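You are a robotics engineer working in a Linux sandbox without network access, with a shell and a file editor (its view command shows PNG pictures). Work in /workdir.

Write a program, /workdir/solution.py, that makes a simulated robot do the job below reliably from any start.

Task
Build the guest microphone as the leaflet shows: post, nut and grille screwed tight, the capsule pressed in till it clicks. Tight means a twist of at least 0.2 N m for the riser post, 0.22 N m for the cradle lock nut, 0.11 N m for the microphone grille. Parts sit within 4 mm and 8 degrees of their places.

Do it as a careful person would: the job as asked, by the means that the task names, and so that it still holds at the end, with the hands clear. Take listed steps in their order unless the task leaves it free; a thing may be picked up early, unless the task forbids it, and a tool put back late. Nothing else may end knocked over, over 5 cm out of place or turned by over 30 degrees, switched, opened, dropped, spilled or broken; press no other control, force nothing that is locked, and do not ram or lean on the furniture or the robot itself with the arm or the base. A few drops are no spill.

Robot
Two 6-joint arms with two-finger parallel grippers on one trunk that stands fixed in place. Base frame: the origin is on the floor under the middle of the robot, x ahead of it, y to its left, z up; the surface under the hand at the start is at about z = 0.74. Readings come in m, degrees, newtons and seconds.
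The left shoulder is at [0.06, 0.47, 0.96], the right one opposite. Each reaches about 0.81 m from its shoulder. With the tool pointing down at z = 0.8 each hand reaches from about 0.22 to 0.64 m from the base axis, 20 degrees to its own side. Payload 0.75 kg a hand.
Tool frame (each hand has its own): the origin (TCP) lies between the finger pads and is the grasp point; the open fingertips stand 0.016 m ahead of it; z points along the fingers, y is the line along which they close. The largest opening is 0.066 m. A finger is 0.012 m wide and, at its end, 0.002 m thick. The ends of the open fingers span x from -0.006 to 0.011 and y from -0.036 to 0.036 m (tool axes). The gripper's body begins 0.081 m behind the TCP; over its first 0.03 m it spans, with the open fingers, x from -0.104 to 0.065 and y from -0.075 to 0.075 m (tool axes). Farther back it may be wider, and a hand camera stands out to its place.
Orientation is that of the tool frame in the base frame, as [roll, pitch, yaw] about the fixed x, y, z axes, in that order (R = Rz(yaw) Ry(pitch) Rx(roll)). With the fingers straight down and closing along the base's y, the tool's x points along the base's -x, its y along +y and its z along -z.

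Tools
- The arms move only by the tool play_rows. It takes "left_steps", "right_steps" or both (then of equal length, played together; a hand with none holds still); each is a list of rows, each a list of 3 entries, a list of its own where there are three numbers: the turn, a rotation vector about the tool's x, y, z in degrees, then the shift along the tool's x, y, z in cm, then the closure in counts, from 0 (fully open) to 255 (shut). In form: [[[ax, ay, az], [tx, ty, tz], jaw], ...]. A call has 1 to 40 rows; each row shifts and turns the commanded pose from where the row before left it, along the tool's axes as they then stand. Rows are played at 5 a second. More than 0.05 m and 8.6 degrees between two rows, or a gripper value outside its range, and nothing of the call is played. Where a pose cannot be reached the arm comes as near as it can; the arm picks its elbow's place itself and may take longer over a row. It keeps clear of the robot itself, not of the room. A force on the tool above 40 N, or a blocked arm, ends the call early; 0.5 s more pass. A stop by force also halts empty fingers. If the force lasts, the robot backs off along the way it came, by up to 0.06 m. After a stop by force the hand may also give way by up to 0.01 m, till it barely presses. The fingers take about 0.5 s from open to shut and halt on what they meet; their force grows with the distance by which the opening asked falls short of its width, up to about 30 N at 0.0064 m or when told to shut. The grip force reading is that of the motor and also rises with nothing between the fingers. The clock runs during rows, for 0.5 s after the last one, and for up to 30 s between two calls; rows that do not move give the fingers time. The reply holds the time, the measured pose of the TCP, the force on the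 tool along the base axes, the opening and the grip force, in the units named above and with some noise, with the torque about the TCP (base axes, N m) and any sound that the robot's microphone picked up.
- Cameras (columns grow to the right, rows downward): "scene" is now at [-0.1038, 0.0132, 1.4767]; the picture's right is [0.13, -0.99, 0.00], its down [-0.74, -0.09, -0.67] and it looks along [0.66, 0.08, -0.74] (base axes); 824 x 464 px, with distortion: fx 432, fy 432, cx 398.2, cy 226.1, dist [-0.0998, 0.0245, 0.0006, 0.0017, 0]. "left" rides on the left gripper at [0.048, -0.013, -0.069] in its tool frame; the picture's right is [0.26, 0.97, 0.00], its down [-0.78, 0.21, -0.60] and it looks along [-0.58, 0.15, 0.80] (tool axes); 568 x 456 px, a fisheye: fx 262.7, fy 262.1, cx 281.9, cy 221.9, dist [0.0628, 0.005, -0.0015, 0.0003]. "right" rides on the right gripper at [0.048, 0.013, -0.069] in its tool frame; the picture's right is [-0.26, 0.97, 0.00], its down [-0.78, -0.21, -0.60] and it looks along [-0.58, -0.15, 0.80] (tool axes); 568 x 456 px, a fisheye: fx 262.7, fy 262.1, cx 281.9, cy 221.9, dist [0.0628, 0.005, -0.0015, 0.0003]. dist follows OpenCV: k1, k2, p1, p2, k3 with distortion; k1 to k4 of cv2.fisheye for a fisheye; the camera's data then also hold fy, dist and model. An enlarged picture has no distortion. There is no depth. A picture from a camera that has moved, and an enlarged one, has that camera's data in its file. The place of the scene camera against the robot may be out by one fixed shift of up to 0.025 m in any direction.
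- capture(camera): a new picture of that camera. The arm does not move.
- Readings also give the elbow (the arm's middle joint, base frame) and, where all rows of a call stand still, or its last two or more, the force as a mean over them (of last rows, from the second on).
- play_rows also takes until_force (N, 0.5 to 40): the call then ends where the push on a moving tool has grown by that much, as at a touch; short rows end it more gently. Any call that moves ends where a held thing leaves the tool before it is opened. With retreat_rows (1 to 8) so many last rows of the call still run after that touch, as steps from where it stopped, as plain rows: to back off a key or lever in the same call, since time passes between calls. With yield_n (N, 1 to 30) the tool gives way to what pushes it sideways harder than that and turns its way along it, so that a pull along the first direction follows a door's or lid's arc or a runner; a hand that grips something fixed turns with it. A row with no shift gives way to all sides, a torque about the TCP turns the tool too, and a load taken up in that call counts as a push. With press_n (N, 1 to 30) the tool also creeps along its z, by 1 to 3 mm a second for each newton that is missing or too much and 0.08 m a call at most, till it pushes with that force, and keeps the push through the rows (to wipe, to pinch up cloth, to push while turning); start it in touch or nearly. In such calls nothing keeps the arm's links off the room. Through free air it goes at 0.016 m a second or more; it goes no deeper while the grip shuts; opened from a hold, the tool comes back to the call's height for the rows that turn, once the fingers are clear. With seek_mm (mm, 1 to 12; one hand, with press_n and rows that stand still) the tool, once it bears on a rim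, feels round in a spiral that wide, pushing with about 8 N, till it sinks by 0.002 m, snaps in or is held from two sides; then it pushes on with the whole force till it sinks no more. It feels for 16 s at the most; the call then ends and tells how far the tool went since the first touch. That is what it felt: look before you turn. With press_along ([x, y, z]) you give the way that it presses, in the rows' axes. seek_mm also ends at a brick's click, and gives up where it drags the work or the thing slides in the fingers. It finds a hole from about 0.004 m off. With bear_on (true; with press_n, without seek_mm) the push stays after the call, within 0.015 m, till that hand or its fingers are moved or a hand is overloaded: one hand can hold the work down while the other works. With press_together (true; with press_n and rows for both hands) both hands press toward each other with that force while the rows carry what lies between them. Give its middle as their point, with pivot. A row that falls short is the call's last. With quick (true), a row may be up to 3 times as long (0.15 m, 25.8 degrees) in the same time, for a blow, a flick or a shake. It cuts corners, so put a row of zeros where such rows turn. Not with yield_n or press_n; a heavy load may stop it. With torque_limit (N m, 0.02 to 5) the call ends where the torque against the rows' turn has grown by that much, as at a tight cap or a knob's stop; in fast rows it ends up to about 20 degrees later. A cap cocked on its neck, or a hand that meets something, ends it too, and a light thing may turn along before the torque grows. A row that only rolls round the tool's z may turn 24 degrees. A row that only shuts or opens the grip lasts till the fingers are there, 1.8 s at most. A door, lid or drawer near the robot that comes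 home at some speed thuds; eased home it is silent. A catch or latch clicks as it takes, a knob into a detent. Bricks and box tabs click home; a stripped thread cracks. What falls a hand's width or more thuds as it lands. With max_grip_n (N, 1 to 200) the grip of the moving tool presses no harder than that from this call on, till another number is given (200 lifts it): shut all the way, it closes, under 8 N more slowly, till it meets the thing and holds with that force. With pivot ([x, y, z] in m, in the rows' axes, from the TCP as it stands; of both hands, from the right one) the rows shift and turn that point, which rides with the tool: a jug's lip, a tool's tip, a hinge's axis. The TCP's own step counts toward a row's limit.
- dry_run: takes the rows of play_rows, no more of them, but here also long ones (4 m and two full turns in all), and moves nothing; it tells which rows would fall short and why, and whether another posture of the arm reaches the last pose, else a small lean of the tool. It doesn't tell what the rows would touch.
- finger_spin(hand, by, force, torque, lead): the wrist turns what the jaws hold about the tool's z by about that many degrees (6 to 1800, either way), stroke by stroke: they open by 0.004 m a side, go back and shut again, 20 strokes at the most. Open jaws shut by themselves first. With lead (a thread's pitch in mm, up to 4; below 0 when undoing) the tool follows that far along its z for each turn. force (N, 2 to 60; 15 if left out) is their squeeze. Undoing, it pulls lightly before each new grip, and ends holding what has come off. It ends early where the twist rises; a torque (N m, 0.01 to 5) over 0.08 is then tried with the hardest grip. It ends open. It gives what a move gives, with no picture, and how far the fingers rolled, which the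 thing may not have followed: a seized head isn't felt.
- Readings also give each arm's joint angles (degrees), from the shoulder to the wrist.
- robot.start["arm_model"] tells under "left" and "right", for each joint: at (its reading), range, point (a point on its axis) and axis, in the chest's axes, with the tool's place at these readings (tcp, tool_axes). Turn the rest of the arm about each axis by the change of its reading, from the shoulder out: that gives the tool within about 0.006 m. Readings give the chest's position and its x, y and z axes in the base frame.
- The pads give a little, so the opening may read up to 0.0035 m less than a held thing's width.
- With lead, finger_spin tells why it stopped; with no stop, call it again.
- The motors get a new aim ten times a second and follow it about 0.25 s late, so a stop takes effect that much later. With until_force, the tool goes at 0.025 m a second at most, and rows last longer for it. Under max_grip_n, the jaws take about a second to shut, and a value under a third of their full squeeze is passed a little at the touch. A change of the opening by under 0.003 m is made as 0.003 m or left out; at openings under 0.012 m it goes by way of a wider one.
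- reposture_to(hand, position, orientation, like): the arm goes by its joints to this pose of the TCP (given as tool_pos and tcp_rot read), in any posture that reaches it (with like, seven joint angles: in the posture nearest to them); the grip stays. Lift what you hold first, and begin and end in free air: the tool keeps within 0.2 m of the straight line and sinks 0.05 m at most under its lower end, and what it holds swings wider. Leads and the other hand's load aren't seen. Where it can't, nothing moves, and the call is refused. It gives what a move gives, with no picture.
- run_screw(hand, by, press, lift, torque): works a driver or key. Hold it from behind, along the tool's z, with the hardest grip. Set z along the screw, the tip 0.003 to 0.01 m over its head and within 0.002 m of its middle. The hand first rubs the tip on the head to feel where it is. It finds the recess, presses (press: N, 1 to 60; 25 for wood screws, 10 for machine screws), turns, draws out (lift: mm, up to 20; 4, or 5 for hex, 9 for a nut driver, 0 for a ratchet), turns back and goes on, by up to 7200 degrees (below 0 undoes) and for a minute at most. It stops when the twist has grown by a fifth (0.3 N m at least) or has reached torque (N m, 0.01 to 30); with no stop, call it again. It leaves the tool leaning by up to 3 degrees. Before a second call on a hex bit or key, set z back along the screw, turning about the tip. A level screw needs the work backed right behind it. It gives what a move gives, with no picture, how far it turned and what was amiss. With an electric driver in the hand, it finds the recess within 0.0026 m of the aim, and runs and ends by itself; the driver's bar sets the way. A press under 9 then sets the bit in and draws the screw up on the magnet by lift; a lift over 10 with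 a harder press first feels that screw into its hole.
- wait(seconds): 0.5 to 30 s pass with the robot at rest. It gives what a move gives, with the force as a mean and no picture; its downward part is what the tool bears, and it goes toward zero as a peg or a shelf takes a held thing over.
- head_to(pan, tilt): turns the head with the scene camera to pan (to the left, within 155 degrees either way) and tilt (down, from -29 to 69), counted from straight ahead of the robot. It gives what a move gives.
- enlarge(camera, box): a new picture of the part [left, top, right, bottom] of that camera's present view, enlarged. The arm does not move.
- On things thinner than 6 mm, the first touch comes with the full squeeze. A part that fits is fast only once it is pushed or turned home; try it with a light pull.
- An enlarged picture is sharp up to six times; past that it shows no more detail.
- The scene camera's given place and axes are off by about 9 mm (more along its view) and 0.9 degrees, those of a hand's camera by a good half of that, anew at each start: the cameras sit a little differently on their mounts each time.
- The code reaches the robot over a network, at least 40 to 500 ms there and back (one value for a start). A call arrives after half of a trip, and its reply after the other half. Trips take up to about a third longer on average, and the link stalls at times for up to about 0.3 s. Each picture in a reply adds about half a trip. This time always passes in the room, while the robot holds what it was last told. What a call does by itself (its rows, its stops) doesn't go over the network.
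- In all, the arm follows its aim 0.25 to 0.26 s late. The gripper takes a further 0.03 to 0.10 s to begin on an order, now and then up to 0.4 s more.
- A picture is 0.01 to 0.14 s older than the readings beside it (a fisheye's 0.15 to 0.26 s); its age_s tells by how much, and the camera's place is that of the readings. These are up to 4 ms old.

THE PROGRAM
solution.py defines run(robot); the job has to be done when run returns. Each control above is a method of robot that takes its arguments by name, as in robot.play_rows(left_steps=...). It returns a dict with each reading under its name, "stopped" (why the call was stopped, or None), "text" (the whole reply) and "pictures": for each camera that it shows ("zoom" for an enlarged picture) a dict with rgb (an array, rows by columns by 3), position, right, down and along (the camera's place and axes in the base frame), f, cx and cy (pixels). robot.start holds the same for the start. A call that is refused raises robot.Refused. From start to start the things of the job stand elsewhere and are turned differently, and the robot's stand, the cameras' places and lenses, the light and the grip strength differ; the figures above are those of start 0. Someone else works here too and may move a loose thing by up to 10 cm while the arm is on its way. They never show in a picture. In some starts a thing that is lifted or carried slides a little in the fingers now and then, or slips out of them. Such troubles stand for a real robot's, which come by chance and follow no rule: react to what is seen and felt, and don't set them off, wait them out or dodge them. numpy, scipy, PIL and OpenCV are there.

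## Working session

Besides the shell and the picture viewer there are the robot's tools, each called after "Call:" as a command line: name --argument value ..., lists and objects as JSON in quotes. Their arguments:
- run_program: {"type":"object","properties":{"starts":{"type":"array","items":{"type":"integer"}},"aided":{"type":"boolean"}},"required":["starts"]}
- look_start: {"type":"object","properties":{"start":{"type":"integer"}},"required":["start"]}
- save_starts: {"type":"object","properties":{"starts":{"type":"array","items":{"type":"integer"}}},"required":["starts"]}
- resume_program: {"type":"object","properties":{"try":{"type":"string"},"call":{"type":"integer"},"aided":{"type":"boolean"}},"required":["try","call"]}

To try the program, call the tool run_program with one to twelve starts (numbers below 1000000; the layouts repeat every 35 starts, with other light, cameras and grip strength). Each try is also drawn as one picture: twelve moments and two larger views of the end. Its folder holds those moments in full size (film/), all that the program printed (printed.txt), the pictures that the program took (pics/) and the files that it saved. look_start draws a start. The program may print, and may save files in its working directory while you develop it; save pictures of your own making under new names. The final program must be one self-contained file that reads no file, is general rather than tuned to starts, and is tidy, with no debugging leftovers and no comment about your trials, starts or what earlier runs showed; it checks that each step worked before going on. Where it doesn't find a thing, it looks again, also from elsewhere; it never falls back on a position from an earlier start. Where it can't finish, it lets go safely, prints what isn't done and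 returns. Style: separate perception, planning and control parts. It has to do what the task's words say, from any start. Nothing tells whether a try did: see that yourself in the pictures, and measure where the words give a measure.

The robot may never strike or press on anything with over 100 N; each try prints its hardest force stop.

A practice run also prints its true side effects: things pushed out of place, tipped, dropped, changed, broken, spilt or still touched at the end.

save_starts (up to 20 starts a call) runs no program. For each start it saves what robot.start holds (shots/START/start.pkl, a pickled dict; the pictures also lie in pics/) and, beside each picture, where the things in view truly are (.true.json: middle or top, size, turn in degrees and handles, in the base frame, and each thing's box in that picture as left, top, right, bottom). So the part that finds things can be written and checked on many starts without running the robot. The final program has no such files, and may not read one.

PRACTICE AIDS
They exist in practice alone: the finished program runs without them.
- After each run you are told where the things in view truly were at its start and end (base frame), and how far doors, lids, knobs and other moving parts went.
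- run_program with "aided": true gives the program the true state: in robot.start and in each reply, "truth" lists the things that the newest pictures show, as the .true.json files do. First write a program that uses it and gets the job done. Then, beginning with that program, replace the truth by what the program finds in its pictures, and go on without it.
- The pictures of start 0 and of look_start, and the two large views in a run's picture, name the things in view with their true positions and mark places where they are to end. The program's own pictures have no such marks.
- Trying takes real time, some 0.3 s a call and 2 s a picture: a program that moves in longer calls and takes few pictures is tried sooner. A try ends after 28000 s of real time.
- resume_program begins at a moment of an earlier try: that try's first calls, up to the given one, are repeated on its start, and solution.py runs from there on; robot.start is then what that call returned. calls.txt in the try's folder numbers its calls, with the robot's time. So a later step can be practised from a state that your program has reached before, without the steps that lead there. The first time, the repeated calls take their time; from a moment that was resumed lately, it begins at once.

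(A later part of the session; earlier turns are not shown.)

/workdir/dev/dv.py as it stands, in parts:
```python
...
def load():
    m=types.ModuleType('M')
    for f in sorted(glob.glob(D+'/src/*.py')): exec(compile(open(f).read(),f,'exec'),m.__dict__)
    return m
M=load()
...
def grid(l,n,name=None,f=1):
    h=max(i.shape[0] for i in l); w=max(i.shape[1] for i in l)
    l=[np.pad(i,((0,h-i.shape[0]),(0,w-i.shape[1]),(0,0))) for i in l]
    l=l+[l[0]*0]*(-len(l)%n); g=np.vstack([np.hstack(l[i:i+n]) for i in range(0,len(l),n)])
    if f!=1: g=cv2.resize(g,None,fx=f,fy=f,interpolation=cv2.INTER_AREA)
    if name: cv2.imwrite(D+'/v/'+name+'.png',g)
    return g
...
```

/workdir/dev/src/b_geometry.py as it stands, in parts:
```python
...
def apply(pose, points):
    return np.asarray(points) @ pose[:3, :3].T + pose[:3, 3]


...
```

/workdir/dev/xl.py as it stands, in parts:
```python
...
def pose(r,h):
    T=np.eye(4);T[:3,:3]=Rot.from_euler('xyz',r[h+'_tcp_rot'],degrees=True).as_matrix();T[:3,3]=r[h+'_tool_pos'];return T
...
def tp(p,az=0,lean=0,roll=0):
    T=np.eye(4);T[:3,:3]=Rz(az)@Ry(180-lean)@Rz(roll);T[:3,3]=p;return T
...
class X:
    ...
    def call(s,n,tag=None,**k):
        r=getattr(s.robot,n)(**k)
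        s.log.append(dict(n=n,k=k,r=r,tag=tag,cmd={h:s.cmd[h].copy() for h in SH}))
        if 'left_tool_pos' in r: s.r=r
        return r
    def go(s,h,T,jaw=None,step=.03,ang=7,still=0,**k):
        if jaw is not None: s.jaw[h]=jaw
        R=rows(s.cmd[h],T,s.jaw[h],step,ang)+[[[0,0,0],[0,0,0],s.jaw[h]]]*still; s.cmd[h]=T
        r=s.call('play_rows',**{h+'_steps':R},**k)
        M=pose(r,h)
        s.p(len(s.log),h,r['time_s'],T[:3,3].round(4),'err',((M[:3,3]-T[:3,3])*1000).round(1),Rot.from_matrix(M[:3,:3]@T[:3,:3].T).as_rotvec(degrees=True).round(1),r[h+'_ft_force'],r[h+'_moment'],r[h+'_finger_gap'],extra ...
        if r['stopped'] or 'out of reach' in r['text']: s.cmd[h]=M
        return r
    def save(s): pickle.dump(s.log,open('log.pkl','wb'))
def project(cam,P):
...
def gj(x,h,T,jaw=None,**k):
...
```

```bash
cd /workdir/dev; cat dv.py xl.py shapes0.py; cat P.json
```

```text
import types,glob,os,pickle,numpy as np,cv2
D=os.path.dirname(os.path.abspath(__file__))
def source(): return ''.join(open(f).read() for f in sorted(glob.glob(D+'/src/*.py')))
def load():
    m=types.ModuleType('M')
    for f in sorted(glob.glob(D+'/src/*.py')): exec(compile(open(f).read(),f,'exec'),m.__dict__)
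    return m
M=load()
SHORT={'red damping washer':'washer','grey shock cradle':'cradle','red cradle bush':'bush','microphone barrel':'barrel','teal station flag':'flag','yellow marker ring':'ring','foam windscreen':'windscreen','riser post':'post','cradle lock nut':'nut','microphone capsule':'capsule','microphone grille':'grille','beige parts board':'board','cast microphone foot':'foot'}
def draw(view,bodies,blockers=(),scale=1,spacing=5):
    im=cv2.resize(view.rgb[:,:,::-1].copy(),None,fx=scale,fy=scale,interpolation=cv2.INTER_CUBIC)
    o=M.Outline(view,list(bodies),list(blockers),spacing); s=o.support()
    for p,q in zip(o.pixels,s):
        cv2.circle(im,tuple(int(round(v)) for v in ((p+.5)*scale-.5)*8),8,(0,int(255*q),int(255*(1-q))) if q>.3 else (255,0,255),-1,cv2.LINE_AA,3)
    return im
def grid(l,n,name=None,f=1):
    h=max(i.shape[0] for i in l); w=max(i.shape[1] for i in l)
    l=[np.pad(i,((0,h-i.shape[0]),(0,w-i.shape[1]),(0,0))) for i in l]
    l=l+[l[0]*0]*(-len(l)%n); g=np.vstack([np.hstack(l[i:i+n]) for i in range(0,len(l),n)])
    if f!=1: g=cv2.resize(g,None,fx=f,fy=f,interpolation=cv2.INTER_AREA)
    if name: cv2.imwrite(D+'/v/'+name+'.png',g)
    return g
def truth0(s):
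    import json; T={}
    for c in ['left','right','scene']:
        for t in json.load(open(f'{D}/../shots/{s}/pics/000_{c}.true.json'))['things']:
            if t['name'] in SHORT: T[SHORT[t['name']]]=t
    return T
import numpy as np, pickle, time, os
from scipy.spatial.transform import Rotation as Rot
def pose(r,h):
    T=np.eye(4);T[:3,:3]=Rot.from_euler('xyz',r[h+'_tcp_rot'],degrees=True).as_matrix();T[:3,3]=r[h+'_tool_pos'];return T
def Rz(a): return Rot.from_euler('z',a,degrees=True).as_matrix()
def Ry(a): return Rot.from_euler('y',a,degrees=True).as_matrix()
def tp(p,az=0,lean=0,roll=0):
    T=np.eye(4);T[:3,:3]=Rz(az)@Ry(180-lean)@Rz(roll);T[:3,3]=p;return T
SH={'left':np.array([.06,.47,.96]),'right':np.array([.06,-.47,.96])}
def azto(h,p): return np.degrees(np.arctan2(p[1]-SH[h][1],p[0]-SH[h][0]))
L1,L2,L3,OFF=np.hypot(.3,.06),.3,.1997,np.degrees(np.arctan2(.06,.3))
def fk(h,q):
    a,s,e,b,w,c=q
    R=Rz(a); p=SH[h]+R@Ry(s+OFF)@[0,0,L1]; R=R@Ry(s+e); p=p+R[:,2]*L2
    R=R@Rz(b)@Ry(w)@Rz(c); T=np.eye(4);T[:3,:3]=R;T[:3,3]=p+R[:,2]*L3; return T
def ik(h,T):
    w=T[:3,3]-T[:3,2]*L3-SH[h]; a=np.degrees(np.arctan2(w[1],w[0])); d=np.linalg.norm(w)
    c=(d*d-L1*L1-L2*L2)/(2*L1*L2)
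    if abs(c)>1: return None
    bend=np.arccos(c); s=np.degrees(np.arctan2(np.hypot(w[0],w[1]),w[2])-np.arctan2(L2*np.sin(bend),L1+L2*np.cos(bend)))-OFF
    e=np.degrees(bend)+OFF
    b,wp,c=Rot.from_matrix((Rz(a)@Ry(s+e)).T@T[:3,:3]).as_euler('ZYZ',degrees=True)
    return np.array([a,s,e,b,wp,c])
def rows(A,B,jaw,step=0.03,ang=7):
    rv=Rot.from_matrix(A[:3,:3].T@B[:3,:3]).as_rotvec()
    d=B[:3,3]-A[:3,3]
    n=max(1,int(np.ceil(max(np.linalg.norm(d)/step,np.degrees(np.linalg.norm(rv))/ang))))
    out=[]
    for i in range(n):
        R=A[:3,:3]@Rot.from_rotvec(rv*i/n).as_matrix()
        out.append([list(np.degrees(rv/n)),list(R.T@d/n*100),jaw])
    return out
def extra(r): return [l for l in r['text'].split('\n') if not l.startswith(('time_s','left_','right_','chest','head','left joints','right joints'))]
class X:
    def __init__(s,robot):
        s.robot=robot; s.log=[]; s.cmd={h:pose(robot.start,h) for h in SH}; s.jaw={h:0 for h in SH}; s.r=robot.start; s.f=open('dbg.txt','w')
    def p(s,*a): print(*a,file=s.f,flush=True)
    def call(s,n,tag=None,**k):
        r=getattr(s.robot,n)(**k)
        s.log.append(dict(n=n,k=k,r=r,tag=tag,cmd={h:s.cmd[h].copy() for h in SH}))
        if 'left_tool_pos' in r: s.r=r
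        return r
    def go(s,h,T,jaw=None,step=.03,ang=7,still=0,**k):
        if jaw is not None: s.jaw[h]=jaw
        R=rows(s.cmd[h],T,s.jaw[h],step,ang)+[[[0,0,0],[0,0,0],s.jaw[h]]]*still; s.cmd[h]=T
        r=s.call('play_rows',**{h+'_steps':R},**k)
        M=pose(r,h)
        s.p(len(s.log),h,r['time_s'],T[:3,3].round(4),'err',((M[:3,3]-T[:3,3])*1000).round(1),Rot.from_matrix(M[:3,:3]@T[:3,:3].T).as_rotvec(degrees=True).round(1),r[h+'_ft_force'],r[h+'_moment'],r[h+'_finger_gap'],extra(r))
        if r['stopped'] or 'out of reach' in r['text']: s.cmd[h]=M
        return r
    def save(s): pickle.dump(s.log,open('log.pkl','wb'))
def project(cam,P):
    Q=(np.atleast_2d(P)-cam['position'])@np.array([cam['right'],cam['down'],cam['along']]).T
    m=cam.get('model'); k=cam.get('dist')
    if m=='fisheye':
        r=np.hypot(Q[:,0],Q[:,1]); t=np.arctan2(r,Q[:,2]); t2=t*t; d=t*(1+t2*(k[0]+t2*(k[1]+t2*(k[2]+t2*k[3]))))/np.maximum(r,1e-9); x,y=Q[:,0]*d,Q[:,1]*d
    else:
        x,y=Q[:,0]/Q[:,2],Q[:,1]/Q[:,2]
        if m=='radial':
            r2=x*x+y*y; g=1+r2*(k[0]+r2*(k[1]+r2*k[4])); x,y=x*g+2*k[2]*x*y+k[3]*(r2+2*x*x),y*g+k[2]*(r2+2*y*y)+2*k[3]*x*y
    return np.stack([x*cam['f']+cam['cx'],y*cam.get('fy',cam['f'])+cam['cy']],1)
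def gj(x,h,T,jaw=None,**k):
    if jaw is not None: x.jaw[h]=jaw
    q0=ik(h,x.cmd[h]); q1=ik(h,T)
    if q0 is None or q1 is None or q1[2]<22 or q1[4]<12 or q1[4]>104: x.p('skip',q0,q1); return None
    for n in range(2,41):
        Ts=[fk(h,q0+(q1-q0)*i/n) for i in range(n+1)]
        R=[rows(a,b,x.jaw[h],.035,8) for a,b in zip(Ts,Ts[1:])]
        if all(len(r)==1 for r in R): break
    x.cmd[h]=T
    r=x.call('play_rows',**{h+'_steps':[r[0] for r in R]},**k)
    M=pose(r,h)
    x.p(len(x.log),h,r['time_s'],T[:3,3].round(4),q1.round(0),'err',((M[:3,3]-T[:3,3])*1000).round(1),(ik(h,M)-q1).round(2) if ik(h,M) is not None else None,r[h+'_ft_force'],extra(r))
    if r['stopped'] or 'out of reach' in r['text']: x.cmd[h]=M
    return r
P0=dict(
 w_r=17,w_h=9,w_b=4.5,w_c=.6,
 bu_r=16.5,bu_h=17,bu_R=21.5,bu_H=25,bu_b=13,bu_c=.6,
 f_R=75,f_h=14,f_r=66,f_H=22,f_s=4,f_S=44,f_c=1,f_sc=.7,
 p_r=10.5,p_k=11,p_k0=20,p_k1=46,p_h=57,p_s=4,p_H=81,p_b=4.3,p_c=.6,
 n_R=12.8,n_r=8,n_h=3,n_H=13,n_b=4.2,
 c_hr=12,c_hh=10,c_hb=4.5,c_x=52,c_R=22.5,c_b=17.5,c_H=18,c_dx=52,c_dr=22,c_dh=10,c_w=7,c_bh=8,c_b0=0,c_c=.6,
 b_t=12.5,b_th=50,b_R=18.5,b_Rh=55,b_r=15.5,b_h=108,b_n=12,b_H=118,b_b=7.3,b_c=.6,
 fl_w=25,fl_h=32,fl_b=16.5,
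 r_R=20,r_b=16.5,r_h=11,r_c=.4,
 ca_r=7,ca_h=9,ca_R=11.5,ca_H=29,ca_c=1,
 g_R=20.8,g_h=11,g_r=20,g_h1=30,g_r2=17.5,g_h2=39,g_r3=10,g_h3=45,g_H=47,
 ws_R=29,ws_h1=34,ws_r2=25,ws_h2=44,ws_r3=14,ws_h3=50,ws_H=52,ws_c=.6,
 s1x=77,s1y=221,s1w=20,s1h=18,s1b=11.5,s2x=75,s2y=-220,s2w=23,s2h=30,s2b=13,s3x=-70,s3y=-330,s3w=17,s3h=16,s3b=7.5,
 t_x=5,t_z=15.5,t_y=.2,t_o=1.8,t_mx=-5,t_mz=14.5,t_nx=15.4,t_ny=6.7,t_ox=15.2,t_oy=24,t_ex=-32,t_ey=8.5,
 bx=160,by=400,bh=10)
import numpy as np
def make(M,p):
    class D: pass
    d=D(); d.__dict__.update(p)
    L,S,B=M.Lathe,M.Shape,M.block
    def tube(b,R,h,c,z0=0): return [(b,z0+h/2,0),(b,z0,1),(R-c,z0,0),(R,z0+c,0),(R,z0+h-c,0),(R-c,z0+h,0),(b,z0+h,1),(b,z0+h/2,0)]
    def sock(x,y,w,h,b): return [B((x-w,x+w),(y-w,y+w),(0,h)),L([(b+1,h,0),(b,h,1),(b,h-5,0)],(x,y))]
    c=d.bu_c; s={}
    s['washer']=S(L(tube(d.w_b,d.w_r,d.w_h,d.w_c)))
    s['bush']=S(L([(d.bu_b,12,0),(d.bu_b,0,1),(d.bu_r-c,0,0),(d.bu_r,c,0),(d.bu_r,d.bu_h,0),(d.bu_R-c,d.bu_h,0),(d.bu_R,d.bu_h+c,0),(d.bu_R,d.bu_H-c,0),(d.bu_R-c,d.bu_H,0),(d.bu_b,d.bu_H,1),(d.bu_b,12,0)]))
    s['foot']=S(L([(0,0,0),(d.f_R-d.f_c,0,0),(d.f_R,d.f_c,0),(d.f_R,d.f_h,0),(d.f_r,d.f_H,.5),(d.f_s,d.f_H,1),(d.f_s,d.f_S-d.f_sc,0),(d.f_s-d.f_sc,d.f_S,0),(0,d.f_S,0)]))
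    c=d.p_c
    s['post']=S(L([(0,10,0),(d.p_b,10,0),(d.p_b,0,1),(d.p_r-c,0,0),(d.p_r,c,0),(d.p_r,d.p_k0,0),(d.p_k,d.p_k0,0),(d.p_k,d.p_k1,0),(d.p_r,d.p_k1,0),(d.p_r,d.p_h-c,0),(d.p_r-c,d.p_h,0),(d.p_s,d.p_h,1),(d.p_s,d.p_H-.7,0),(d.p_s-.7,d.p_H,0),(0,d.p_H,0)]))
    s['nut']=S(L([(d.n_b,6,0),(d.n_b,0,1),(d.n_r,0,0),(d.n_r,d.n_h,0),(d.n_R,d.n_h,0),(d.n_R,d.n_H,1),(d.n_b,d.n_H,1),(d.n_b,6,0)]))
    c=d.c_c
    s['cradle']=S(L(tube(d.c_hb,d.c_hr,d.c_hh,c)),L(tube(d.c_b,d.c_R,d.c_H,c),(d.c_x,0)),L([(0,0,0),(d.c_dr-c,0,0),(d.c_dr,c,0),(d.c_dr,d.c_dh-c,0),(d.c_dr-c,d.c_dh,0),(0,d.c_dh,0)],(-d.c_dx,0)),B((8,d.c_x-19),(-d.c_w,d.c_w),(d.c_b0,d.c_bh)),B((-d.c_dx+15,-8),(-d.c_w,d.c_w),(d.c_b0,d.c_bh)))
    c=d.b_c
    s['barrel']=S(L([(0,0,0),(d.b_t-c,0,0),(d.b_t,c,0),(d.b_t,d.b_th,0),(d.b_R-c,d.b_th,0),(d.b_R,d.b_th+c,0),(d.b_R,d.b_Rh-c,0),(d.b_R-c,d.b_Rh,0),(d.b_r,d.b_Rh,0),(d.b_r,d.b_h-c,0),(d.b_r-c,d.b_h,0),(d.b_n,d.b_h,1),(d.b_n,d.b_H,1),(d.b_b,d.b_H,1),(d.b_b,d.b_H-10,0),(0,d.b_H-10,0)]))
    s['flag']=S(*sock(0,0,d.fl_w,d.fl_h,d.fl_b))
    s['ring']=S(L(tube(d.r_b,d.r_R,d.r_h,d.r_c)))
    s['capsule']=S(L([(0,0,0),(d.ca_r-.6,0,0),(d.ca_r,.6,0),(d.ca_r,d.ca_h,0),(d.ca_R,d.ca_h,1),(d.ca_R,d.ca_H-d.ca_c,0),(d.ca_R-d.ca_c,d.ca_H,0),(0,d.ca_H,0)]))
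    s['grille']=S(L([(0,0,0),(d.g_R,0,0),(d.g_R,d.g_h,0),(d.g_r,d.g_h,0),(d.g_r,d.g_h1,0),(d.g_r2,d.g_h2,0),(d.g_r3,d.g_h3,0),(0,d.g_H,0)]))
    s['windscreen']=S(L([(0,0,0),(d.ws_R-d.ws_c,0,0),(d.ws_R,d.ws_c,0),(d.ws_R,d.ws_h1,0),(d.ws_r2,d.ws_h2,0),(d.ws_r3,d.ws_h3,0),(0,d.ws_H,0)]))
    s['board']=S(B((-d.bx,d.bx),(-d.by,d.by),(-d.bh,0)))
    for i in '123': s['socket'+i]=S(*sock(*[p['s'+i+k] for k in 'xywhb']))
    for n,g in (('fingerp',1),('fingerm',-1)):
        pts=np.array([(d.t_x,d.t_y,d.t_z),(d.t_x,d.t_o,d.t_z),(d.t_mx,d.t_y,d.t_mz),(d.t_mx,d.t_o,d.t_mz),(d.t_nx,d.t_ny,-40),(d.t_ox,d.t_oy,-38),(d.t_ex,d.t_ey,-56),(-25,24,-38)])
        lobe=np.array([(x,y,z) for y in (8.5,25) for x,z in ((14,-39),(22,-46),(25.5,-57),(22,-68),(-33,-68),(-33,-56))])
        s[n]=S(M.Hull(pts*[1,g,1]),M.Hull(lobe*[1,g,1],0))
    return s
{"w_r": 16.81328235261276, "w_h": 9.166358877713046, "w_b": 4.233756505322398, "w_c": 0.4040928771752381, "bu_r": 15.363641937868264, "bu_h": 16.006482464170457, "bu_R": 21.400146864003887, "bu_H": 25.218938447057024, "bu_b": 12.764467241401737, "bu_c": 0.5841383068037509, "f_R": 74.86202801582908, "f_h": 14.362078141184469, "f_r": 63.711190577971934, "f_H": 21.22872430783099, "f_s": 3.855459779519914, "f_S": 44.15801845291289, "f_c": 2.521651237955309, "f_sc": 1.360600156292382, "p_r": 10.962716256757485, "p_k": 11, "p_k0": 21.791873645045243, "p_k1": 46.217500219705265, "p_h": 56.0292226560406, "p_s": 3.6406550623396945, "p_H": 81, "p_b": 4.309855779368361, "p_c": 0.5868623062377425, "n_R": 12.698168152686007, "n_r": 7.572090453203529, "n_h": 4.495492353070058, "n_H": 12.926371808040226, "n_b": 3.9157159244478716, "c_hr": 11.828350097488137, "c_hh": 11.141697873040245, "c_hb": 4.15219370881576, "c_x": 56.0265741738306, "c_R": 22.355906766051188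, "c_b": 16.92669140131327, "c_H": 18.07182094485894, "c_dx": 49.94307120750924, "c_dr": 19.996348940827467, "c_dh": 8.798389200945053, "c_w": 6.75873383217159, "c_bh": 8.914962868725283, "c_b0": 0.23558917252900158, "c_c": 0.30424546009539266, "b_t": 12.161610704509956, "b_th": 53.967246356530275, "b_R": 18.323251452701594, "b_Rh": 62.404008178701346, "b_r": 15.82229442150242, "b_h": 108.47653057300282, "b_n": 12.774562403037626, "b_H": 118.1762468220661, "b_b": 7.409114861798547, "b_c": 1.1360366108281548, "fl_w": 24.834578371276347, "fl_h": 31.94569275905029, "fl_b": 16.60587186830945, "r_R": 19.92711451570533, "r_b": 16.344470083520253, "r_h": 11.053421565753041, "r_c": 0.39469093977596176, "ca_r": 7.331513127734611, "ca_h": 8.771079421549938, "ca_R": 11.382616215341258, "ca_H": 29, "ca_c": 1.2663564081511938, "g_R": 20.675048570195766, "g_h": 11.231768614966075, "g_r": 20.47400000613942, "g_h1": 35.97356096993774, "g_r2": 19.00574024183152, "g_h2": 40.99088852834664, "g_r3": 13.932254618810294, "g_h3": 45.72996828611307, "g_H": 47.3, "ws_R": 28.88069637466437, "ws_h1": 34.30726375191745, "ws_r2": 25.982049518180244, "ws_h2": 43.051529458000516, "ws_r3": 19.06266932286867, "ws_h3": 48.420244703890624, "ws_H": 51.611673800795714, "ws_c": 2.850746812900074, "s1x": 69.98478209842116, "s1y": 220.07329929195492, "s1w": 20.890329172924016, "s1h": 16.020324051168647, "s1b": 11.94684906641875, "s2x": 70.01258549311494, "s2y": -220.18939028810343, "s2w": 24.907701923591716, "s2h": 30.00196544722091, "s2b": 13.285810113302285, "s3x": -70.081483504278, "s3y": -330.22834878831895, "s3w": 17.91464030588948, "s3h": 15.789310923152378, "s3b": 8.206142859329338, "t_x": 4.846142799725306, "t_z": 15.5, "t_y": 0.10480742631018926, "t_o": 1.6, "t_mx": -5.224161212208438, "t_mz": 14.912859563278749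, "t_nx": 15.999302035019753, "t_ny": 5.8287579838824914, "t_ox": 15.98309557064932, "t_oy": 24.90504729048542, "t_ex": -29.146088680757845, "t_ey": 6.675709801373219, "bx": 160, "by": 400, "bh": 10}
```

```bash
cd /workdir/dev; cat t2.py err2.py t3.py; cat ../solution.py; cat ba0.py | head -80
```

```text
from dv import *
import xl,json,shapes0
from scipy.optimize import least_squares
np.set_printoptions(precision=1,suppress=True,linewidth=200)
P=json.load(open('P.json')); P.update(t_x=5,t_mx=-5,t_z=15.5,t_mz=15,t_o=1.0); S=shapes0.make(M,P)
def fingers(g): return [M.Body(n,S[n],M.make_pose([0,k*g/2,0])) for n,k in (('fingerp',1),('fingerm',-1))]
ims=[]
for f in sorted(glob.glob('ba_006*.pkl')):
    d=pickle.load(open(f,'rb'))
    for h in ('left','right'):
        vs=[v for v in d['views'] if v['cam']==h and v['tag'] in('jaw','jawz')]
        nom=M.inverse(xl.pose(vs[0]['r'],h))@vs[0]['read']; c=M.Body('c',None,nom)
        res=[]
        for v,z in zip(vs[0::2],vs[1::2]):
            V=[M.View(v['pic'],c),M.View(z['pic'],c)]; F=fingers(v['gap']); c.pose=nom
            tw=M.twist_grid((0,.009,.001),(1,.009,.001),(2,.009,.001)); sc=M.Outline(V[0],F,[],6).scan(c,tw,3); r=[]
            for i in M.best_apart(sc,tw,.002,4):
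                c.pose=M.nudged(nom,tw[i]); C=M.fit(V,F,[],{c:M.spread(4,.4)},.002,priors={c:nom}); r.append((M.Outline(V[0],F,[],5).quality(),c.pose))
            q,c.pose=max(r,key=lambda r:r[0]); print(f,h,v['gap'],round(q,2),M.twist_between(nom,c.pose)*[1e3,1e3,1e3,1,1,1]); res.append(c.pose)
            if f=='ba_006_start2.pkl' and v['gap']>.03 and len(ims)<6 and len(res)<3: ims+=[draw(V[0],F)]+([draw(V[1],F)] if len(res)==1 else [])
        d['C'][h]=res[0]
    pickle.dump(d,open(f,'wb'))
grid(ims,3,'a')
from dv import *
import xl
from scipy.optimize import least_squares
np.set_printoptions(precision=2,suppress=True,linewidth=200)
sets=pickle.load(open('err.pkl','rb'))
def grav(h,q):
    T=xl.fk(h,q); out=[]
    for j in range(6):
        e=np.zeros(6); e[j]=.01; T2=xl.fk(h,q+e)
        z=lambda T:(T[:3,3]-T[:3,2]*.12-T[:3,0]*.01)[2]
        out.append(-(z(T2)-z(T))/np.radians(.01))
    return np.array(out)
def model(h,q,x,qc):
    return M.nudged(M.make_pose(xl.SH[h]),np.r_[x[12:15]*1e-3,x[15:18]])@M.make_pose(-xl.SH[h])@xl.fk(h,q+x[:6]+x[18:24]*grav(h,q)*[0,2,3,10,10,50]+x[24:30]*np.sign(M.wrap(qc-q)))@M.nudged(np.eye(4),np.r_[x[6:9]*1e-3,x[9:12]])
for name,idx in (('q',range(6)),('q+tool',range(12)),('q+base',[*range(6),*range(12,18)]),('q+tool+base',range(18)),('q+tool+grav',[*range(12),19,20,21,22,23]),('q+tool+play',[*range(12),*range(24,30)]),('all',range(30))):
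    idx=list(idx); print(name)
    for f,h,D in sets:
        def res(y,full=False):
            x=np.zeros(30); x[idx]=y
            r=np.array([M.twist_between(model(h,q,x,qc),T)*[1e3,1e3,1e3,1,1,1] for q,T,c,ql,qc in D if ql>.5])
            return r if full else np.r_[(r*[1,1,1,4,4,4]).ravel(),y*.1]
        o=least_squares(res,np.zeros(len(idx)),loss='soft_l1'); r=res(o.x,1)
        print('  ',h[0],len(r),np.sqrt((r**2).mean(0)),o.x if name in('q+tool','all') else '')
from dv import *
import xl
np.set_printoptions(precision=2,suppress=True,linewidth=200)
def jac(h,q):
    T=xl.fk(h,q); return np.array([M.twist_between(T,xl.fk(h,q+np.eye(6)[j]*.01))*[1,1,1,np.pi/180,np.pi/180,np.pi/180]/np.radians(.01) for j in range(6)]).T
im=np.full((6*130,1500,3),255,np.uint8)
for ri,run in enumerate(sorted(glob.glob('../runs/007*'))):
    L=pickle.load(open(run+'/log.pkl','rb')); X=[]
    for e in L:
        h=list(e['k'])[0].split('_')[0]
        if e['tag']:
            q=xl.ik(h,xl.pose(e['r'],h)); c=xl.ik(h,e['cmd'][h]); tau=jac(h,q).T@np.r_[e['r'][h+'_ft_force'],e['r'][h+'_moment']]
            X.append(np.r_[M.wrap(c-q),tau,q,e['r']['time_s']])
    X=np.array(X); n=len(X)//6
    for j in range(6):
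        y0=j*130+65; cv2.line(im,(0,y0),(1500,y0),(200,200,200)); s=[100,25,50,50,50,50][j]
        cv2.polylines(im,[np.c_[np.arange(len(X))*7.5,y0-X[:,j]*s].astype(np.int32)],0,[(255,0,0),(0,0,255)][ri])
        cv2.putText(im,f'q{j+1} cmd-q, box +-{65/s:.2f}',(0,j*130+12),0,.4,(0,0,0))
        K=[np.polyfit(np.radians(X[k*n:(k+1)*n,j]),X[k*n:(k+1)*n,6+j],1) for k in range(6)]
        print(run[-2:],j,'K',np.array([k[0] for k in K]).round(0),'zero',np.array([np.degrees(-k[1]/k[0]) for k in K]),'hi',np.array([X[k*n+10:k*n+13,j].mean() for k in range(6)]),'lo',np.array([X[k*n+22:k*n+25,j].mean() for k in range(6)]))
    print(X[[0,n,2*n],12:18]); print(np.diff(X[:8,-1]))
cv2.imwrite('v/a.png',im)
import sys; sys.path.insert(0,'/workdir/dev')
from xl import *
def run(robot):
    x=X(robot); rng=np.random.default_rng(1)
    gj(x,'left',tp([0.2,0.62,1.05])); gj(x,'right',tp([0.2,-0.62,1.05]))
    for h,sg in (('left',1),('right',-1)):
        for p,da,lean,roll in (([.5,0.0,.92],0,40,0),([.38,sg*.25,.92],20,0,40),([.46,sg*.03,.98],-25,55,0)):
            T=tp(p,azto(h,p)+da,lean,roll); gj(x,h,T); q=ik(h,T)
            for i in range(4): x.go(h,T,still=1); x.log[-1]['tag']='still'
            st=np.array([.12,.3,.2,.3,.2,.3])
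            for d in [1]*9+[-1]*12+[1]*6+[0]*2:
                q=q+st*d; x.go(h,fk(h,q),still=1); x.log[-1]['tag']='sweep'
        gj(x,h,tp([0.2,sg*0.62,1.05]))
    x.save()
from dv import *
import shapes0,xl,sys
S=shapes0.make(M,shapes0.P0)
def locate(v,bodies,blk):
    m=v.mount; p0=m.pose
    o=M.Outline(v,bodies,blk,9); tw=M.twist_grid((3,8,.8),(4,8,.8),(5,8,.8)); sc=o.scan(m,tw,4); res=[]
    for i in M.best_apart(sc,tw,2,4):
        m.pose=M.nudged(p0,tw[i]); M.fit([v],bodies,blk,{m:M.spread(15,5)},.012,7); M.fit([v],bodies,blk,{m:M.spread(15,5)},.004,7)
        res.append((M.Outline(v,bodies,blk,7).quality(),m.pose))
    q,m.pose=max(res,key=lambda r:r[0]); return q
out={}
for run in sys.argv[1:]:
    s=int(run.split('start')[1]); L=pickle.load(open(f'../runs/{run}/log.pkl','rb')); T=truth0(s); B={}
    B['board']=M.Body('board',S['board'],M.make_pose(T['board']['centre'][:2]+[.75]))
    for i in '123': B['socket'+i]=M.Body('socket'+i,S['socket'+i],B['board'].pose)
    odd=[]
    for n,t in T.items():
        if n=='board': continue
        R=M.rot_z(t['yaw']); B[n]=M.Body(n,S[n],M.make_pose(np.array(t['centre'])-R@S[n].middle,R))
        if t['tilt']>0: odd.append(n)
    good=lambda:[b for n,b in B.items() if n not in odd]
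    sm=None; views=[]; last=None
    for e in L:
        r=e['r']
        if 'left_tool_pos' in r: last=r
        for c,pic in r.get('pictures',{}).items():
            cam=e['k']['camera']
            if cam=='scene':
                if sm is None:
                    sm=M.Body('scene',None,M.camera_pose(pic)); v=M.View(pic,sm)
                    o=M.Outline(v,good(),[],8); tw=M.twist_grid((0,.04,.004),(1,.04,.004),(2,.04,.008)); sm.pose=M.nudged(sm.pose,tw[o.scan(sm,tw,3).argmax()])
                    M.fit([v],good(),[],{sm:M.spread(30,3)},.01)
                elif e['tag']=='finger' or e is L[-4]: continue
                views.append(dict(pic=pic,m=sm,cam='scene',tag=e['tag'],r=last))
            else:
                if c!='zoom':
                    m=M.Body('m',None,M.camera_pose(pic)); read=m.pose; v=M.View(pic,m); Tt=xl.pose(last,cam); g=last[cam+'_finger_gap']
                    F=[M.Body(n,S[n],Tt@M.make_pose([0,k*g/2,0])) for n,k in (('fingerp',1),('fingerm',-1))]
                    class Rel(M.Body):
                        pose=property(lambda s:m.pose@s.rel,lambda s,p:setattr(s,'rel',M.inverse(m.pose)@p))
                    q=locate(v,good(),[Rel(f.name,f.shape,f.pose) for f in F])
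                    tw=M.twist_between(Tt,m.pose@M.inverse(read)@Tt)
                views.append(dict(pic=pic,m=m,cam=cam,tag=e['tag'],r=last,q=q,read=read,gap=g,cmd=e['cmd'][cam]))
    sv=[M.View(v['pic'],sm) for v in views if v['cam']=='scene']
    for n in odd:
        b=B[n]; t=T[n]; res=[]
        for yaw in range(0,360,15):
            R=M.rot_z(yaw)@M.rot_y(t['tilt']); b.pose=M.make_pose(np.array(t['centre'])-R@b.shape.middle,R)
            vs=[v for v in sv if v.shows(v.project(b.middle),20)]
            M.fit(vs,[b],good(),{b:M.spread(3,10)},.004); res.append((sum(M.Outline(v,[b],good(),5).quality() for v in vs)/len(vs),b.pose))
        q,b.pose=max(res,key=lambda r:r[0]); print(run,n,round(q,2))
    print(run,[round(v['q'],2) for v in views if 'q' in v and 'model' in v['pic']])
    pickle.dump(dict(views=[{**v,'m':id(v['m']),'pose':v['m'].pose} for v in views],poses={n:b.pose for n,b in B.items()},odd=odd),open(f'ba_{run}.pkl','wb'))
```

View /workdir/start0/pics/000_scene.png

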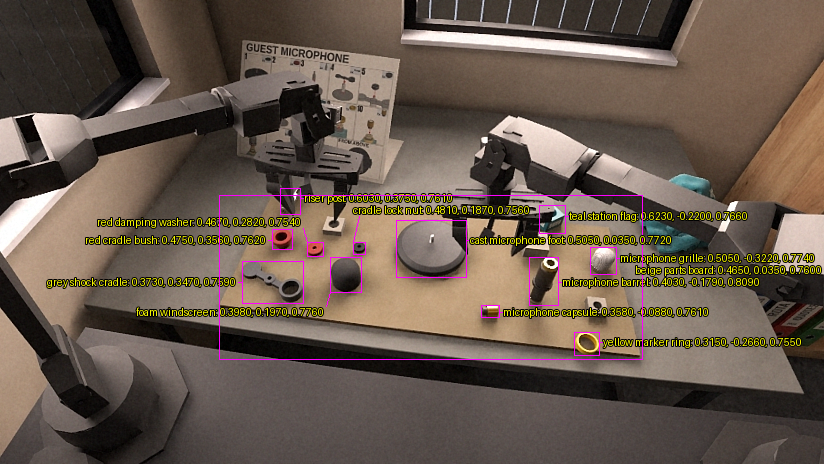

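```bash
cd /workdir/dev; export OPENBLAS_NUM_THREADS=1; cat > t4.py <<'E'
from dv import *
import xl
for run in sorted(glob.glob('../runs/00[2-6]*')):
    if not os.path.exists(run+'/log.pkl'): print(run,os.listdir(run)); continue
    L=pickle.load(open(run+'/log.pkl','rb'))
    print(run,[(i,e['k'].get('camera'),e['tag']) for i,e in enumerate(L) if e['r'].get('pictures') and e['k'].get('camera')=='scene'])
r=L[0]['r']; print(r['text']); print({k:v for k,v in r.items() if k!='text'})
e=[e for e in L if e['r'].get('pictures')][-1]; print({k:v for k,v in list(e['r']['pictures'].values())[0].items() if k!='rgb'})
s=pickle.load(open('../shots/0/start.pkl','rb')); print(s['arm_model']['right'])
E
python t4.py; nproc; free -m
```

```text
../runs/002_start1 ['pics']
../runs/003_start1 ['film', 'calls.txt', 'solution.py', 'printed.txt', 'pics', 'film.png']
2
               total        used        free      shared  buff/cache   available
Mem:            3984         359        3580          13         265        3625
Swap:              0           0           0Traceback (most recent call last):
  File "/workdir/dev/t4.py", line 6, in <module>
    print(run,[(i,e['k'].get('camera'),e['tag']) for i,e in enumerate(L) if e['r'].get('pictures') and e['k'].get('camera')=='scene'])
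                                                                            ~^^^^^
TypeError: tuple indices must be integers or slices, not str
```

```bash
cd /workdir/dev; export OPENBLAS_NUM_THREADS=1; sed -i 's/00\[2-6\]/00[5-6]/' t4.py; python t4.py; df -h /workdir | tail -1
```

```text
../runs/005_start1 [(3, 'scene', 'scene'), (4, 'scene', 'red damping washer'), (5, 'scene', 'grey shock cradle'), (6, 'scene', 'red cradle bush'), (7, 'scene', 'microphone barrel'), (8, 'scene', 'teal station flag'), (9, 'scene', 'yellow marker ring'), (10, 'scene', 'foam windscreen'), (11, 'scene', 'riser post'), (12, 'scene', 'cradle lock nut'), (13, 'scene', 'microphone capsule'), (14, 'scene', 'microphone grille')]
../runs/005_start19 [(3, 'scene', 'scene'), (4, 'scene', 'red damping washer'), (5, 'scene', 'grey shock cradle'), (6, 'scene', 'red cradle bush'), (7, 'scene', 'microphone barrel'), (8, 'scene', 'teal station flag'), (9, 'scene', 'yellow marker ring'), (10, 'scene', 'foam windscreen'), (11, 'scene', 'riser post'), (12, 'scene', 'cradle lock nut'), (13, 'scene', 'microphone capsule'), (14, 'scene', 'microphone grille')]
../runs/005_start4 [(3, 'scene', 'scene'), (4, 'scene', 'red damping washer'), (5, 'scene', 'grey shock cradle'), (6, 'scene', 'red cradle bush'), (7, 'scene', 'microphone barrel'), (8, 'scene', 'teal station flag'), (9, 'scene', 'yellow marker ring'), (10, 'scene', 'foam windscreen'), (11, 'scene', 'riser post'), (12, 'scene', 'cradle lock nut'), (13, 'scene', 'microphone capsule'), (14, 'scene', 'microphone grille')]
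../runs/006_start1 [(3, 'scene', 'scene'), (4, 'scene', 'z'), (5, 'scene', 'z'), (6, 'scene', 'z'), (7, 'scene', 'z'), (8, 'scene', 'z'), (9, 'scene', 'z'), (10, 'scene', 'z'), (125, 'scene', 'finger'), (127, 'scene', 'finger'), (142, 'scene', 'z')]
../runs/006_start18 [(3, 'scene', 'scene'), (4, 'scene', 'z'), (5, 'scene', 'z'), (6, 'scene', 'z'), (7, 'scene', 'z'), (8, 'scene', 'z'), (9, 'scene', 'z'), (10, 'scene', 'z'), (125, 'scene', 'finger'), (127, 'scene', 'finger'), (142, 'scene', 'z')]
../runs/006_start2 [(3, 'scene', 'scene'), (4, 'scene', 'z'), (5, 'scene', 'z'), (6, 'scene', 'z'), (7, 'scene', 'z'), (8, 'scene', 'z'), (9, 'scene', 'z'), (10, 'scene', 'z'), (125, 'scene', 'finger'), (127, 'scene', 'finger'), (142, 'scene', 'z')]
time_s: 4.0
left_tool_pos: [0.2003, 0.6194, 1.0471]
left_tcp_rot: [-178.7, -0.1, 179.9]
left_ft_force: [1.1, 2.7, 1.3]
left_moment: [-0.01, 0.05, 0.01]
left_finger_gap: 0.0659
left_finger_force: 0.0
left_joint angles: [-47.6, -28.7, 0.0, 119.6, 0.8, 90.1, -47.8]
left_elbow: [-0.002, 0.402, 1.2522]
right_tool_pos: [0.2747, -0.0878, 1.0787]
right_tcp_rot: [-179.4, -0.3, -179.8]
right_ft_force: [-0.2, -1.2, -1.3]
right_moment: [0.03, -0.01, 0.02]
right_finger_gap: 0.0659
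right_finger_force: 0.0
right_joint angles: [60.7, 17.0, 0.0, 63.5, 0.0, 100.1, 60.5]
right_elbow: [0.131, -0.344, 1.229]
left joints allow a turn about the tool's z of: [120.0, -220.0]
chest position: [0.0, 0.0001, 0.9598]
chest axes: [[1.0, 0.0, 0.0], [0.0, 1.0, 0.0], [0.0, 0.0, 1.0]]
head pan, tilt: [3.7, 50.7]
{'stopped': None, 'time_s': 4.0, 'left_tool_pos': [0.2003, 0.6194, 1.0471], 'left_tcp_rot': [-178.7, -0.1, 179.9], 'left_ft_force': [1.1, 2.7, 1.3], 'left_moment': [-0.01, 0.05, 0.01], 'left_finger_gap': 0.0659, 'left_finger_force': 0.0, 'left_joint angles': [-47.6, -28.7, 0.0, 119.6, 0.8, 90.1, -47.8], 'left_elbow': [-0.002, 0.402, 1.2522], 'right_tool_pos': [0.2747, -0.0878, 1.0787], 'right_tcp_rot': [-179.4, -0.3, -179.8], 'right_ft_force': [-0.2, -1.2, -1.3], 'right_moment': [0.03, -0.01, 0.02], 'right_finger_gap': 0.0659, 'right_finger_force': 0.0, 'right_joint angles': [60.7, 17.0, 0.0, 63.5, 0.0, 100.1, 60.5], 'right_elbow': [0.131, -0.344, 1.229], "left joints allow a turn about the tool's z of": [120.0, -220.0], 'chest position': [0.0, 0.0001, 0.9598], 'chest axes': [[1.0, 0.0, 0.0], [0.0, 1.0, 0.0], [0.0, 0.0, 1.0]], 'head pan, tilt': [3.7, 50.7], 'pictures': {}}
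{'position': array([-1.0570e-01, -3.0000e-04,  1.4733e+00]), 'right': array([-7.e-04, -1.e+00, -1.e-04]), 'down': array([-7.653e-01,  6.000e-04, -6.437e-01]), 'along': array([ 6.437e-01, -3.000e-04, -7.653e-01]), 'f': 2983.6, 'cx': 537.6, 'cy': 158.2, 'age_s': 0.036}
{'at': [55.14, 31.21, 0.0, 62.97, 0.16, 86.81, 54.72], 'range': [[-175.0, 175.0], [-104.0, 70.0], [0.0, 0.0], [2.0, 178.0], [-175.0, 175.0], [-105.0, 126.0], [-175.0, 175.0]], 'point': [[0.06, -0.47, -0.0481], [0.06, -0.47, 0.0], [0.06, -0.47, 0.0], [0.178, -0.3006, 0.2257], [0.292, -0.137, 0.2111], [0.349, -0.0551, 0.2038], [0.3477, -0.0564, 0.0991]], 'axis': [[0.0, 0.0, 1.0], [-0.8206, 0.5715, 0.0], [0.0, 0.0, 0.0], [-0.8206, 0.5715, 0.0], [0.57, 0.8184, -0.0729], [-0.8205, 0.5717, 0.0028], [-0.0123, -0.0127, -0.9998]], 'slides': [False, False, False, False, False, False, False], 'tcp': [0.3466, -0.0576, 0.0041], 'tool_axes': [[-0.9999, -0.0063, 0.0116], [-0.0064, 0.9999, -0.0126], [-0.0115, -0.0127, -0.9999]]}
/dev/vda        252G  2.1G   80G   3% /
```

```bash
cd /workdir/dev; export OPENBLAS_NUM_THREADS=1; cat > ../solution.py <<'E'
import sys; sys.path.insert(0,'/workdir/dev')
from xl import *
def run(robot):
    x=X(robot)
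    gj(x,'left',tp([0.2,0.62,1.05]))
    x.call('head_to',pan=-12,tilt=48)
    for p,az,lean,roll in (([.42,-.10,.95],60,0,0),([.42,-.10,.95],60,0,60),([.42,-.10,.95],60,0,-30),([.42,-.10,.95],60,0,150),([.42,-.06,.97],65,45,0)):
        gj(x,'right',tp(p,az,lean,roll)); x.go('right',x.cmd['right'],still=2)
        r=x.call('capture',camera='scene'); c=r['pictures']['scene']
        T=pose(x.r,'right'); u=project(c,T[:3,3]-T[:3,2]*.09)[0]
        x.call('enlarge',camera='scene',box=[int(u[0]-160),int(u[1]-90),int(u[0]+160),int(u[1]+90)],tag='hand')
    gj(x,'left',tp([0.42,0.12,.88],-70,70,0)); x.go('left',x.cmd['left'],still=2)
    for p,az,lean,roll in (([.46,-.16,.87],45,0,45),([.46,-.16,.87],45,0,-45),([.46,-.16,.87],45,0,-135)):
        gj(x,'right',tp(p,az,lean,roll)); x.go('right',x.cmd['right'],still=2)
        x.call('capture',camera='left',tag='hand')
    x.save()
E
python - <<'E'
import json
for s in (1,2):
  T={t['name']:t['centre'] for c in ['scene','left','right'] for t in json.load(open(f'/workdir/shots/{s}/pics/000_{c}.true.json'))['things']}
  print(T)
E
```

```text
{'red damping washer': [0.437, 0.155, 0.754], 'grey shock cradle': [0.385, 0.301, 0.759], 'red cradle bush': [0.575, 0.292, 0.762], 'microphone barrel': [0.505, -0.136, 0.809], 'teal station flag': [0.351, -0.199, 0.766], 'yellow marker ring': [0.358, -0.409, 0.755], 'foam windscreen': [0.644, 0.12, 0.772], 'riser post': [0.573, 0.202, 0.761], 'cradle lock nut': [0.453, 0.212, 0.756], 'microphone capsule': [0.396, -0.055, 0.762], 'microphone grille': [0.481, -0.363, 0.774], 'beige parts board': [0.465, -0.015, 0.76], 'cast microphone foot': [0.505, -0.015, 0.772]}
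{'red damping washer': [0.386, 0.233, 0.754], 'grey shock cradle': [0.405, 0.351, 0.759], 'red cradle bush': [0.509, 0.328, 0.762], 'microphone barrel': [0.474, -0.32, 0.809], 'teal station flag': [0.398, -0.353, 0.766], 'yellow marker ring': [0.298, -0.179, 0.755], 'foam windscreen': [0.551, 0.188, 0.776], 'riser post': [0.345, 0.172, 0.761], 'cradle lock nut': [0.419, 0.179, 0.756], 'microphone capsule': [0.399, -0.189, 0.761], 'microphone grille': [0.489, -0.093, 0.774], 'beige parts board': [0.415, 0.035, 0.76], 'cast microphone foot': [0.455, 0.035, 0.772]}
```

```bash
cd /workdir; sed -i 's/\[.46,-.16,.87\]/[.44,-.14,.91]/g; s/\[0.42,0.12,.88\],-70,70,0/[0.42,0.12,.94],-55,55,0/' solution.py; grep -n "0.12" solution.py
```

```text
12:    gj(x,'left',tp([0.42,0.12,.94],-55,55,0)); x.go('left',x.cmd['left'],still=2)
```

Call:
run_program --starts '[2]'

```text
start 2: the program ran to its end; ended at 52 s after 33 calls; force stops 0; side effects: none; picture: runs/008_start2/film.png
truly, at the start (base frame, m): red damping washer middle [0.386, 0.233, 0.754], turned 65.0 degrees; grey shock cradle middle [0.405, 0.351, 0.759], turned -70.0 degrees; red cradle bush middle [0.509, 0.328, 0.762], turned 77.0 degrees; microphone barrel middle [0.474, -0.32, 0.809], turned -165.0 degrees; teal station flag middle [0.398, -0.353, 0.766], turned -2.0 degrees; yellow marker ring middle [0.298, -0.179, 0.755], turned 128.0 degrees; foam windscreen middle [0.551, 0.188, 0.776], turned -144.0 degrees; riser post middle [0.345, 0.172, 0.761], turned 168.0 degrees; cradle lock nut middle [0.419, 0.179, 0.756], turned 39.0 degrees; microphone capsule middle [0.399, -0.189, 0.761], turned 87.0 degrees; microphone grille middle [0.489, -0.093, 0.774], turned -148.0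 degrees; beige parts board middle [0.415, 0.035, 0.76], turned -90.0 degrees; cast microphone foot middle [0.455, 0.035, 0.772], turned -90.0 degrees
truly, at the end (base frame, m): red damping washer middle [0.386, 0.233, 0.754], turned 65.0 degrees; grey shock cradle middle [0.405, 0.351, 0.759], turned -70.0 degrees; red cradle bush middle [0.509, 0.328, 0.762], turned 77.0 degrees; microphone barrel middle [0.474, -0.32, 0.809], turned -165.0 degrees; teal station flag middle [0.398, -0.353, 0.766], turned -2.0 degrees; yellow marker ring middle [0.298, -0.179, 0.755], turned 128.0 degrees; foam windscreen middle [0.551, 0.188, 0.776], turned -144.0 degrees; riser post middle [0.345, 0.172, 0.761], turned 168.0 degrees; cradle lock nut middle [0.419, 0.179, 0.756], turned 39.0 degrees; microphone capsule middle [0.399, -0.189, 0.761], turned 87.0 degrees; microphone grille middle [0.489, -0.093, 0.774], turned -148.0 degrees; cast microphone foot middle [0.455, 0.035, 0.772], turned -90.0 degrees; beige parts board middle [0.415, 0.035, 0.76], turned -90.0 degrees; teal t-shirt middle [0.619, -0.534, 0.776], its own corners (two of the hem, then the upper outer ends) [[0.695, -0.537, 0.741], [0.612, -0.563, 0.741], [0.592, -0.445, 0.75], [0.674, -0.6, 0.741]], the middle of its top edge [0.536, -0.476, 0.742], 17% lying open
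```

```bash
cd /workdir/dev; export OPENBLAS_NUM_THREADS=1; cat > t4.py <<'E'
from dv import *
import xl,itertools
L=pickle.load(open('../runs/008_start2/log.pkl','rb')); ims=[]
for e in L:
    r=e['r']
    if 'left_tool_pos' in r: last=r
    if e['tag']=='hand':
        p=list(r['pictures'].values())[0]; im=p['rgb'][:,:,::-1].copy(); im=(255*(im/255.)**.7).astype(np.uint8)
        T=xl.pose(last,'right')
        for k,c in zip(np.eye(3),((0,0,255),(0,255,0),(255,0,0))):
            u=xl.project(p,M.apply(T,[[0,0,-.081],np.array([0,0,-.081])+k*.05])).astype(int); cv2.line(im,tuple(u[0]),tuple(u[1]),c,1)
        ims.append(im)
grid(ims[:4],2,'a'); grid(ims[5:],3,'b')
E
python t4.py
```

```text
(no output)
```

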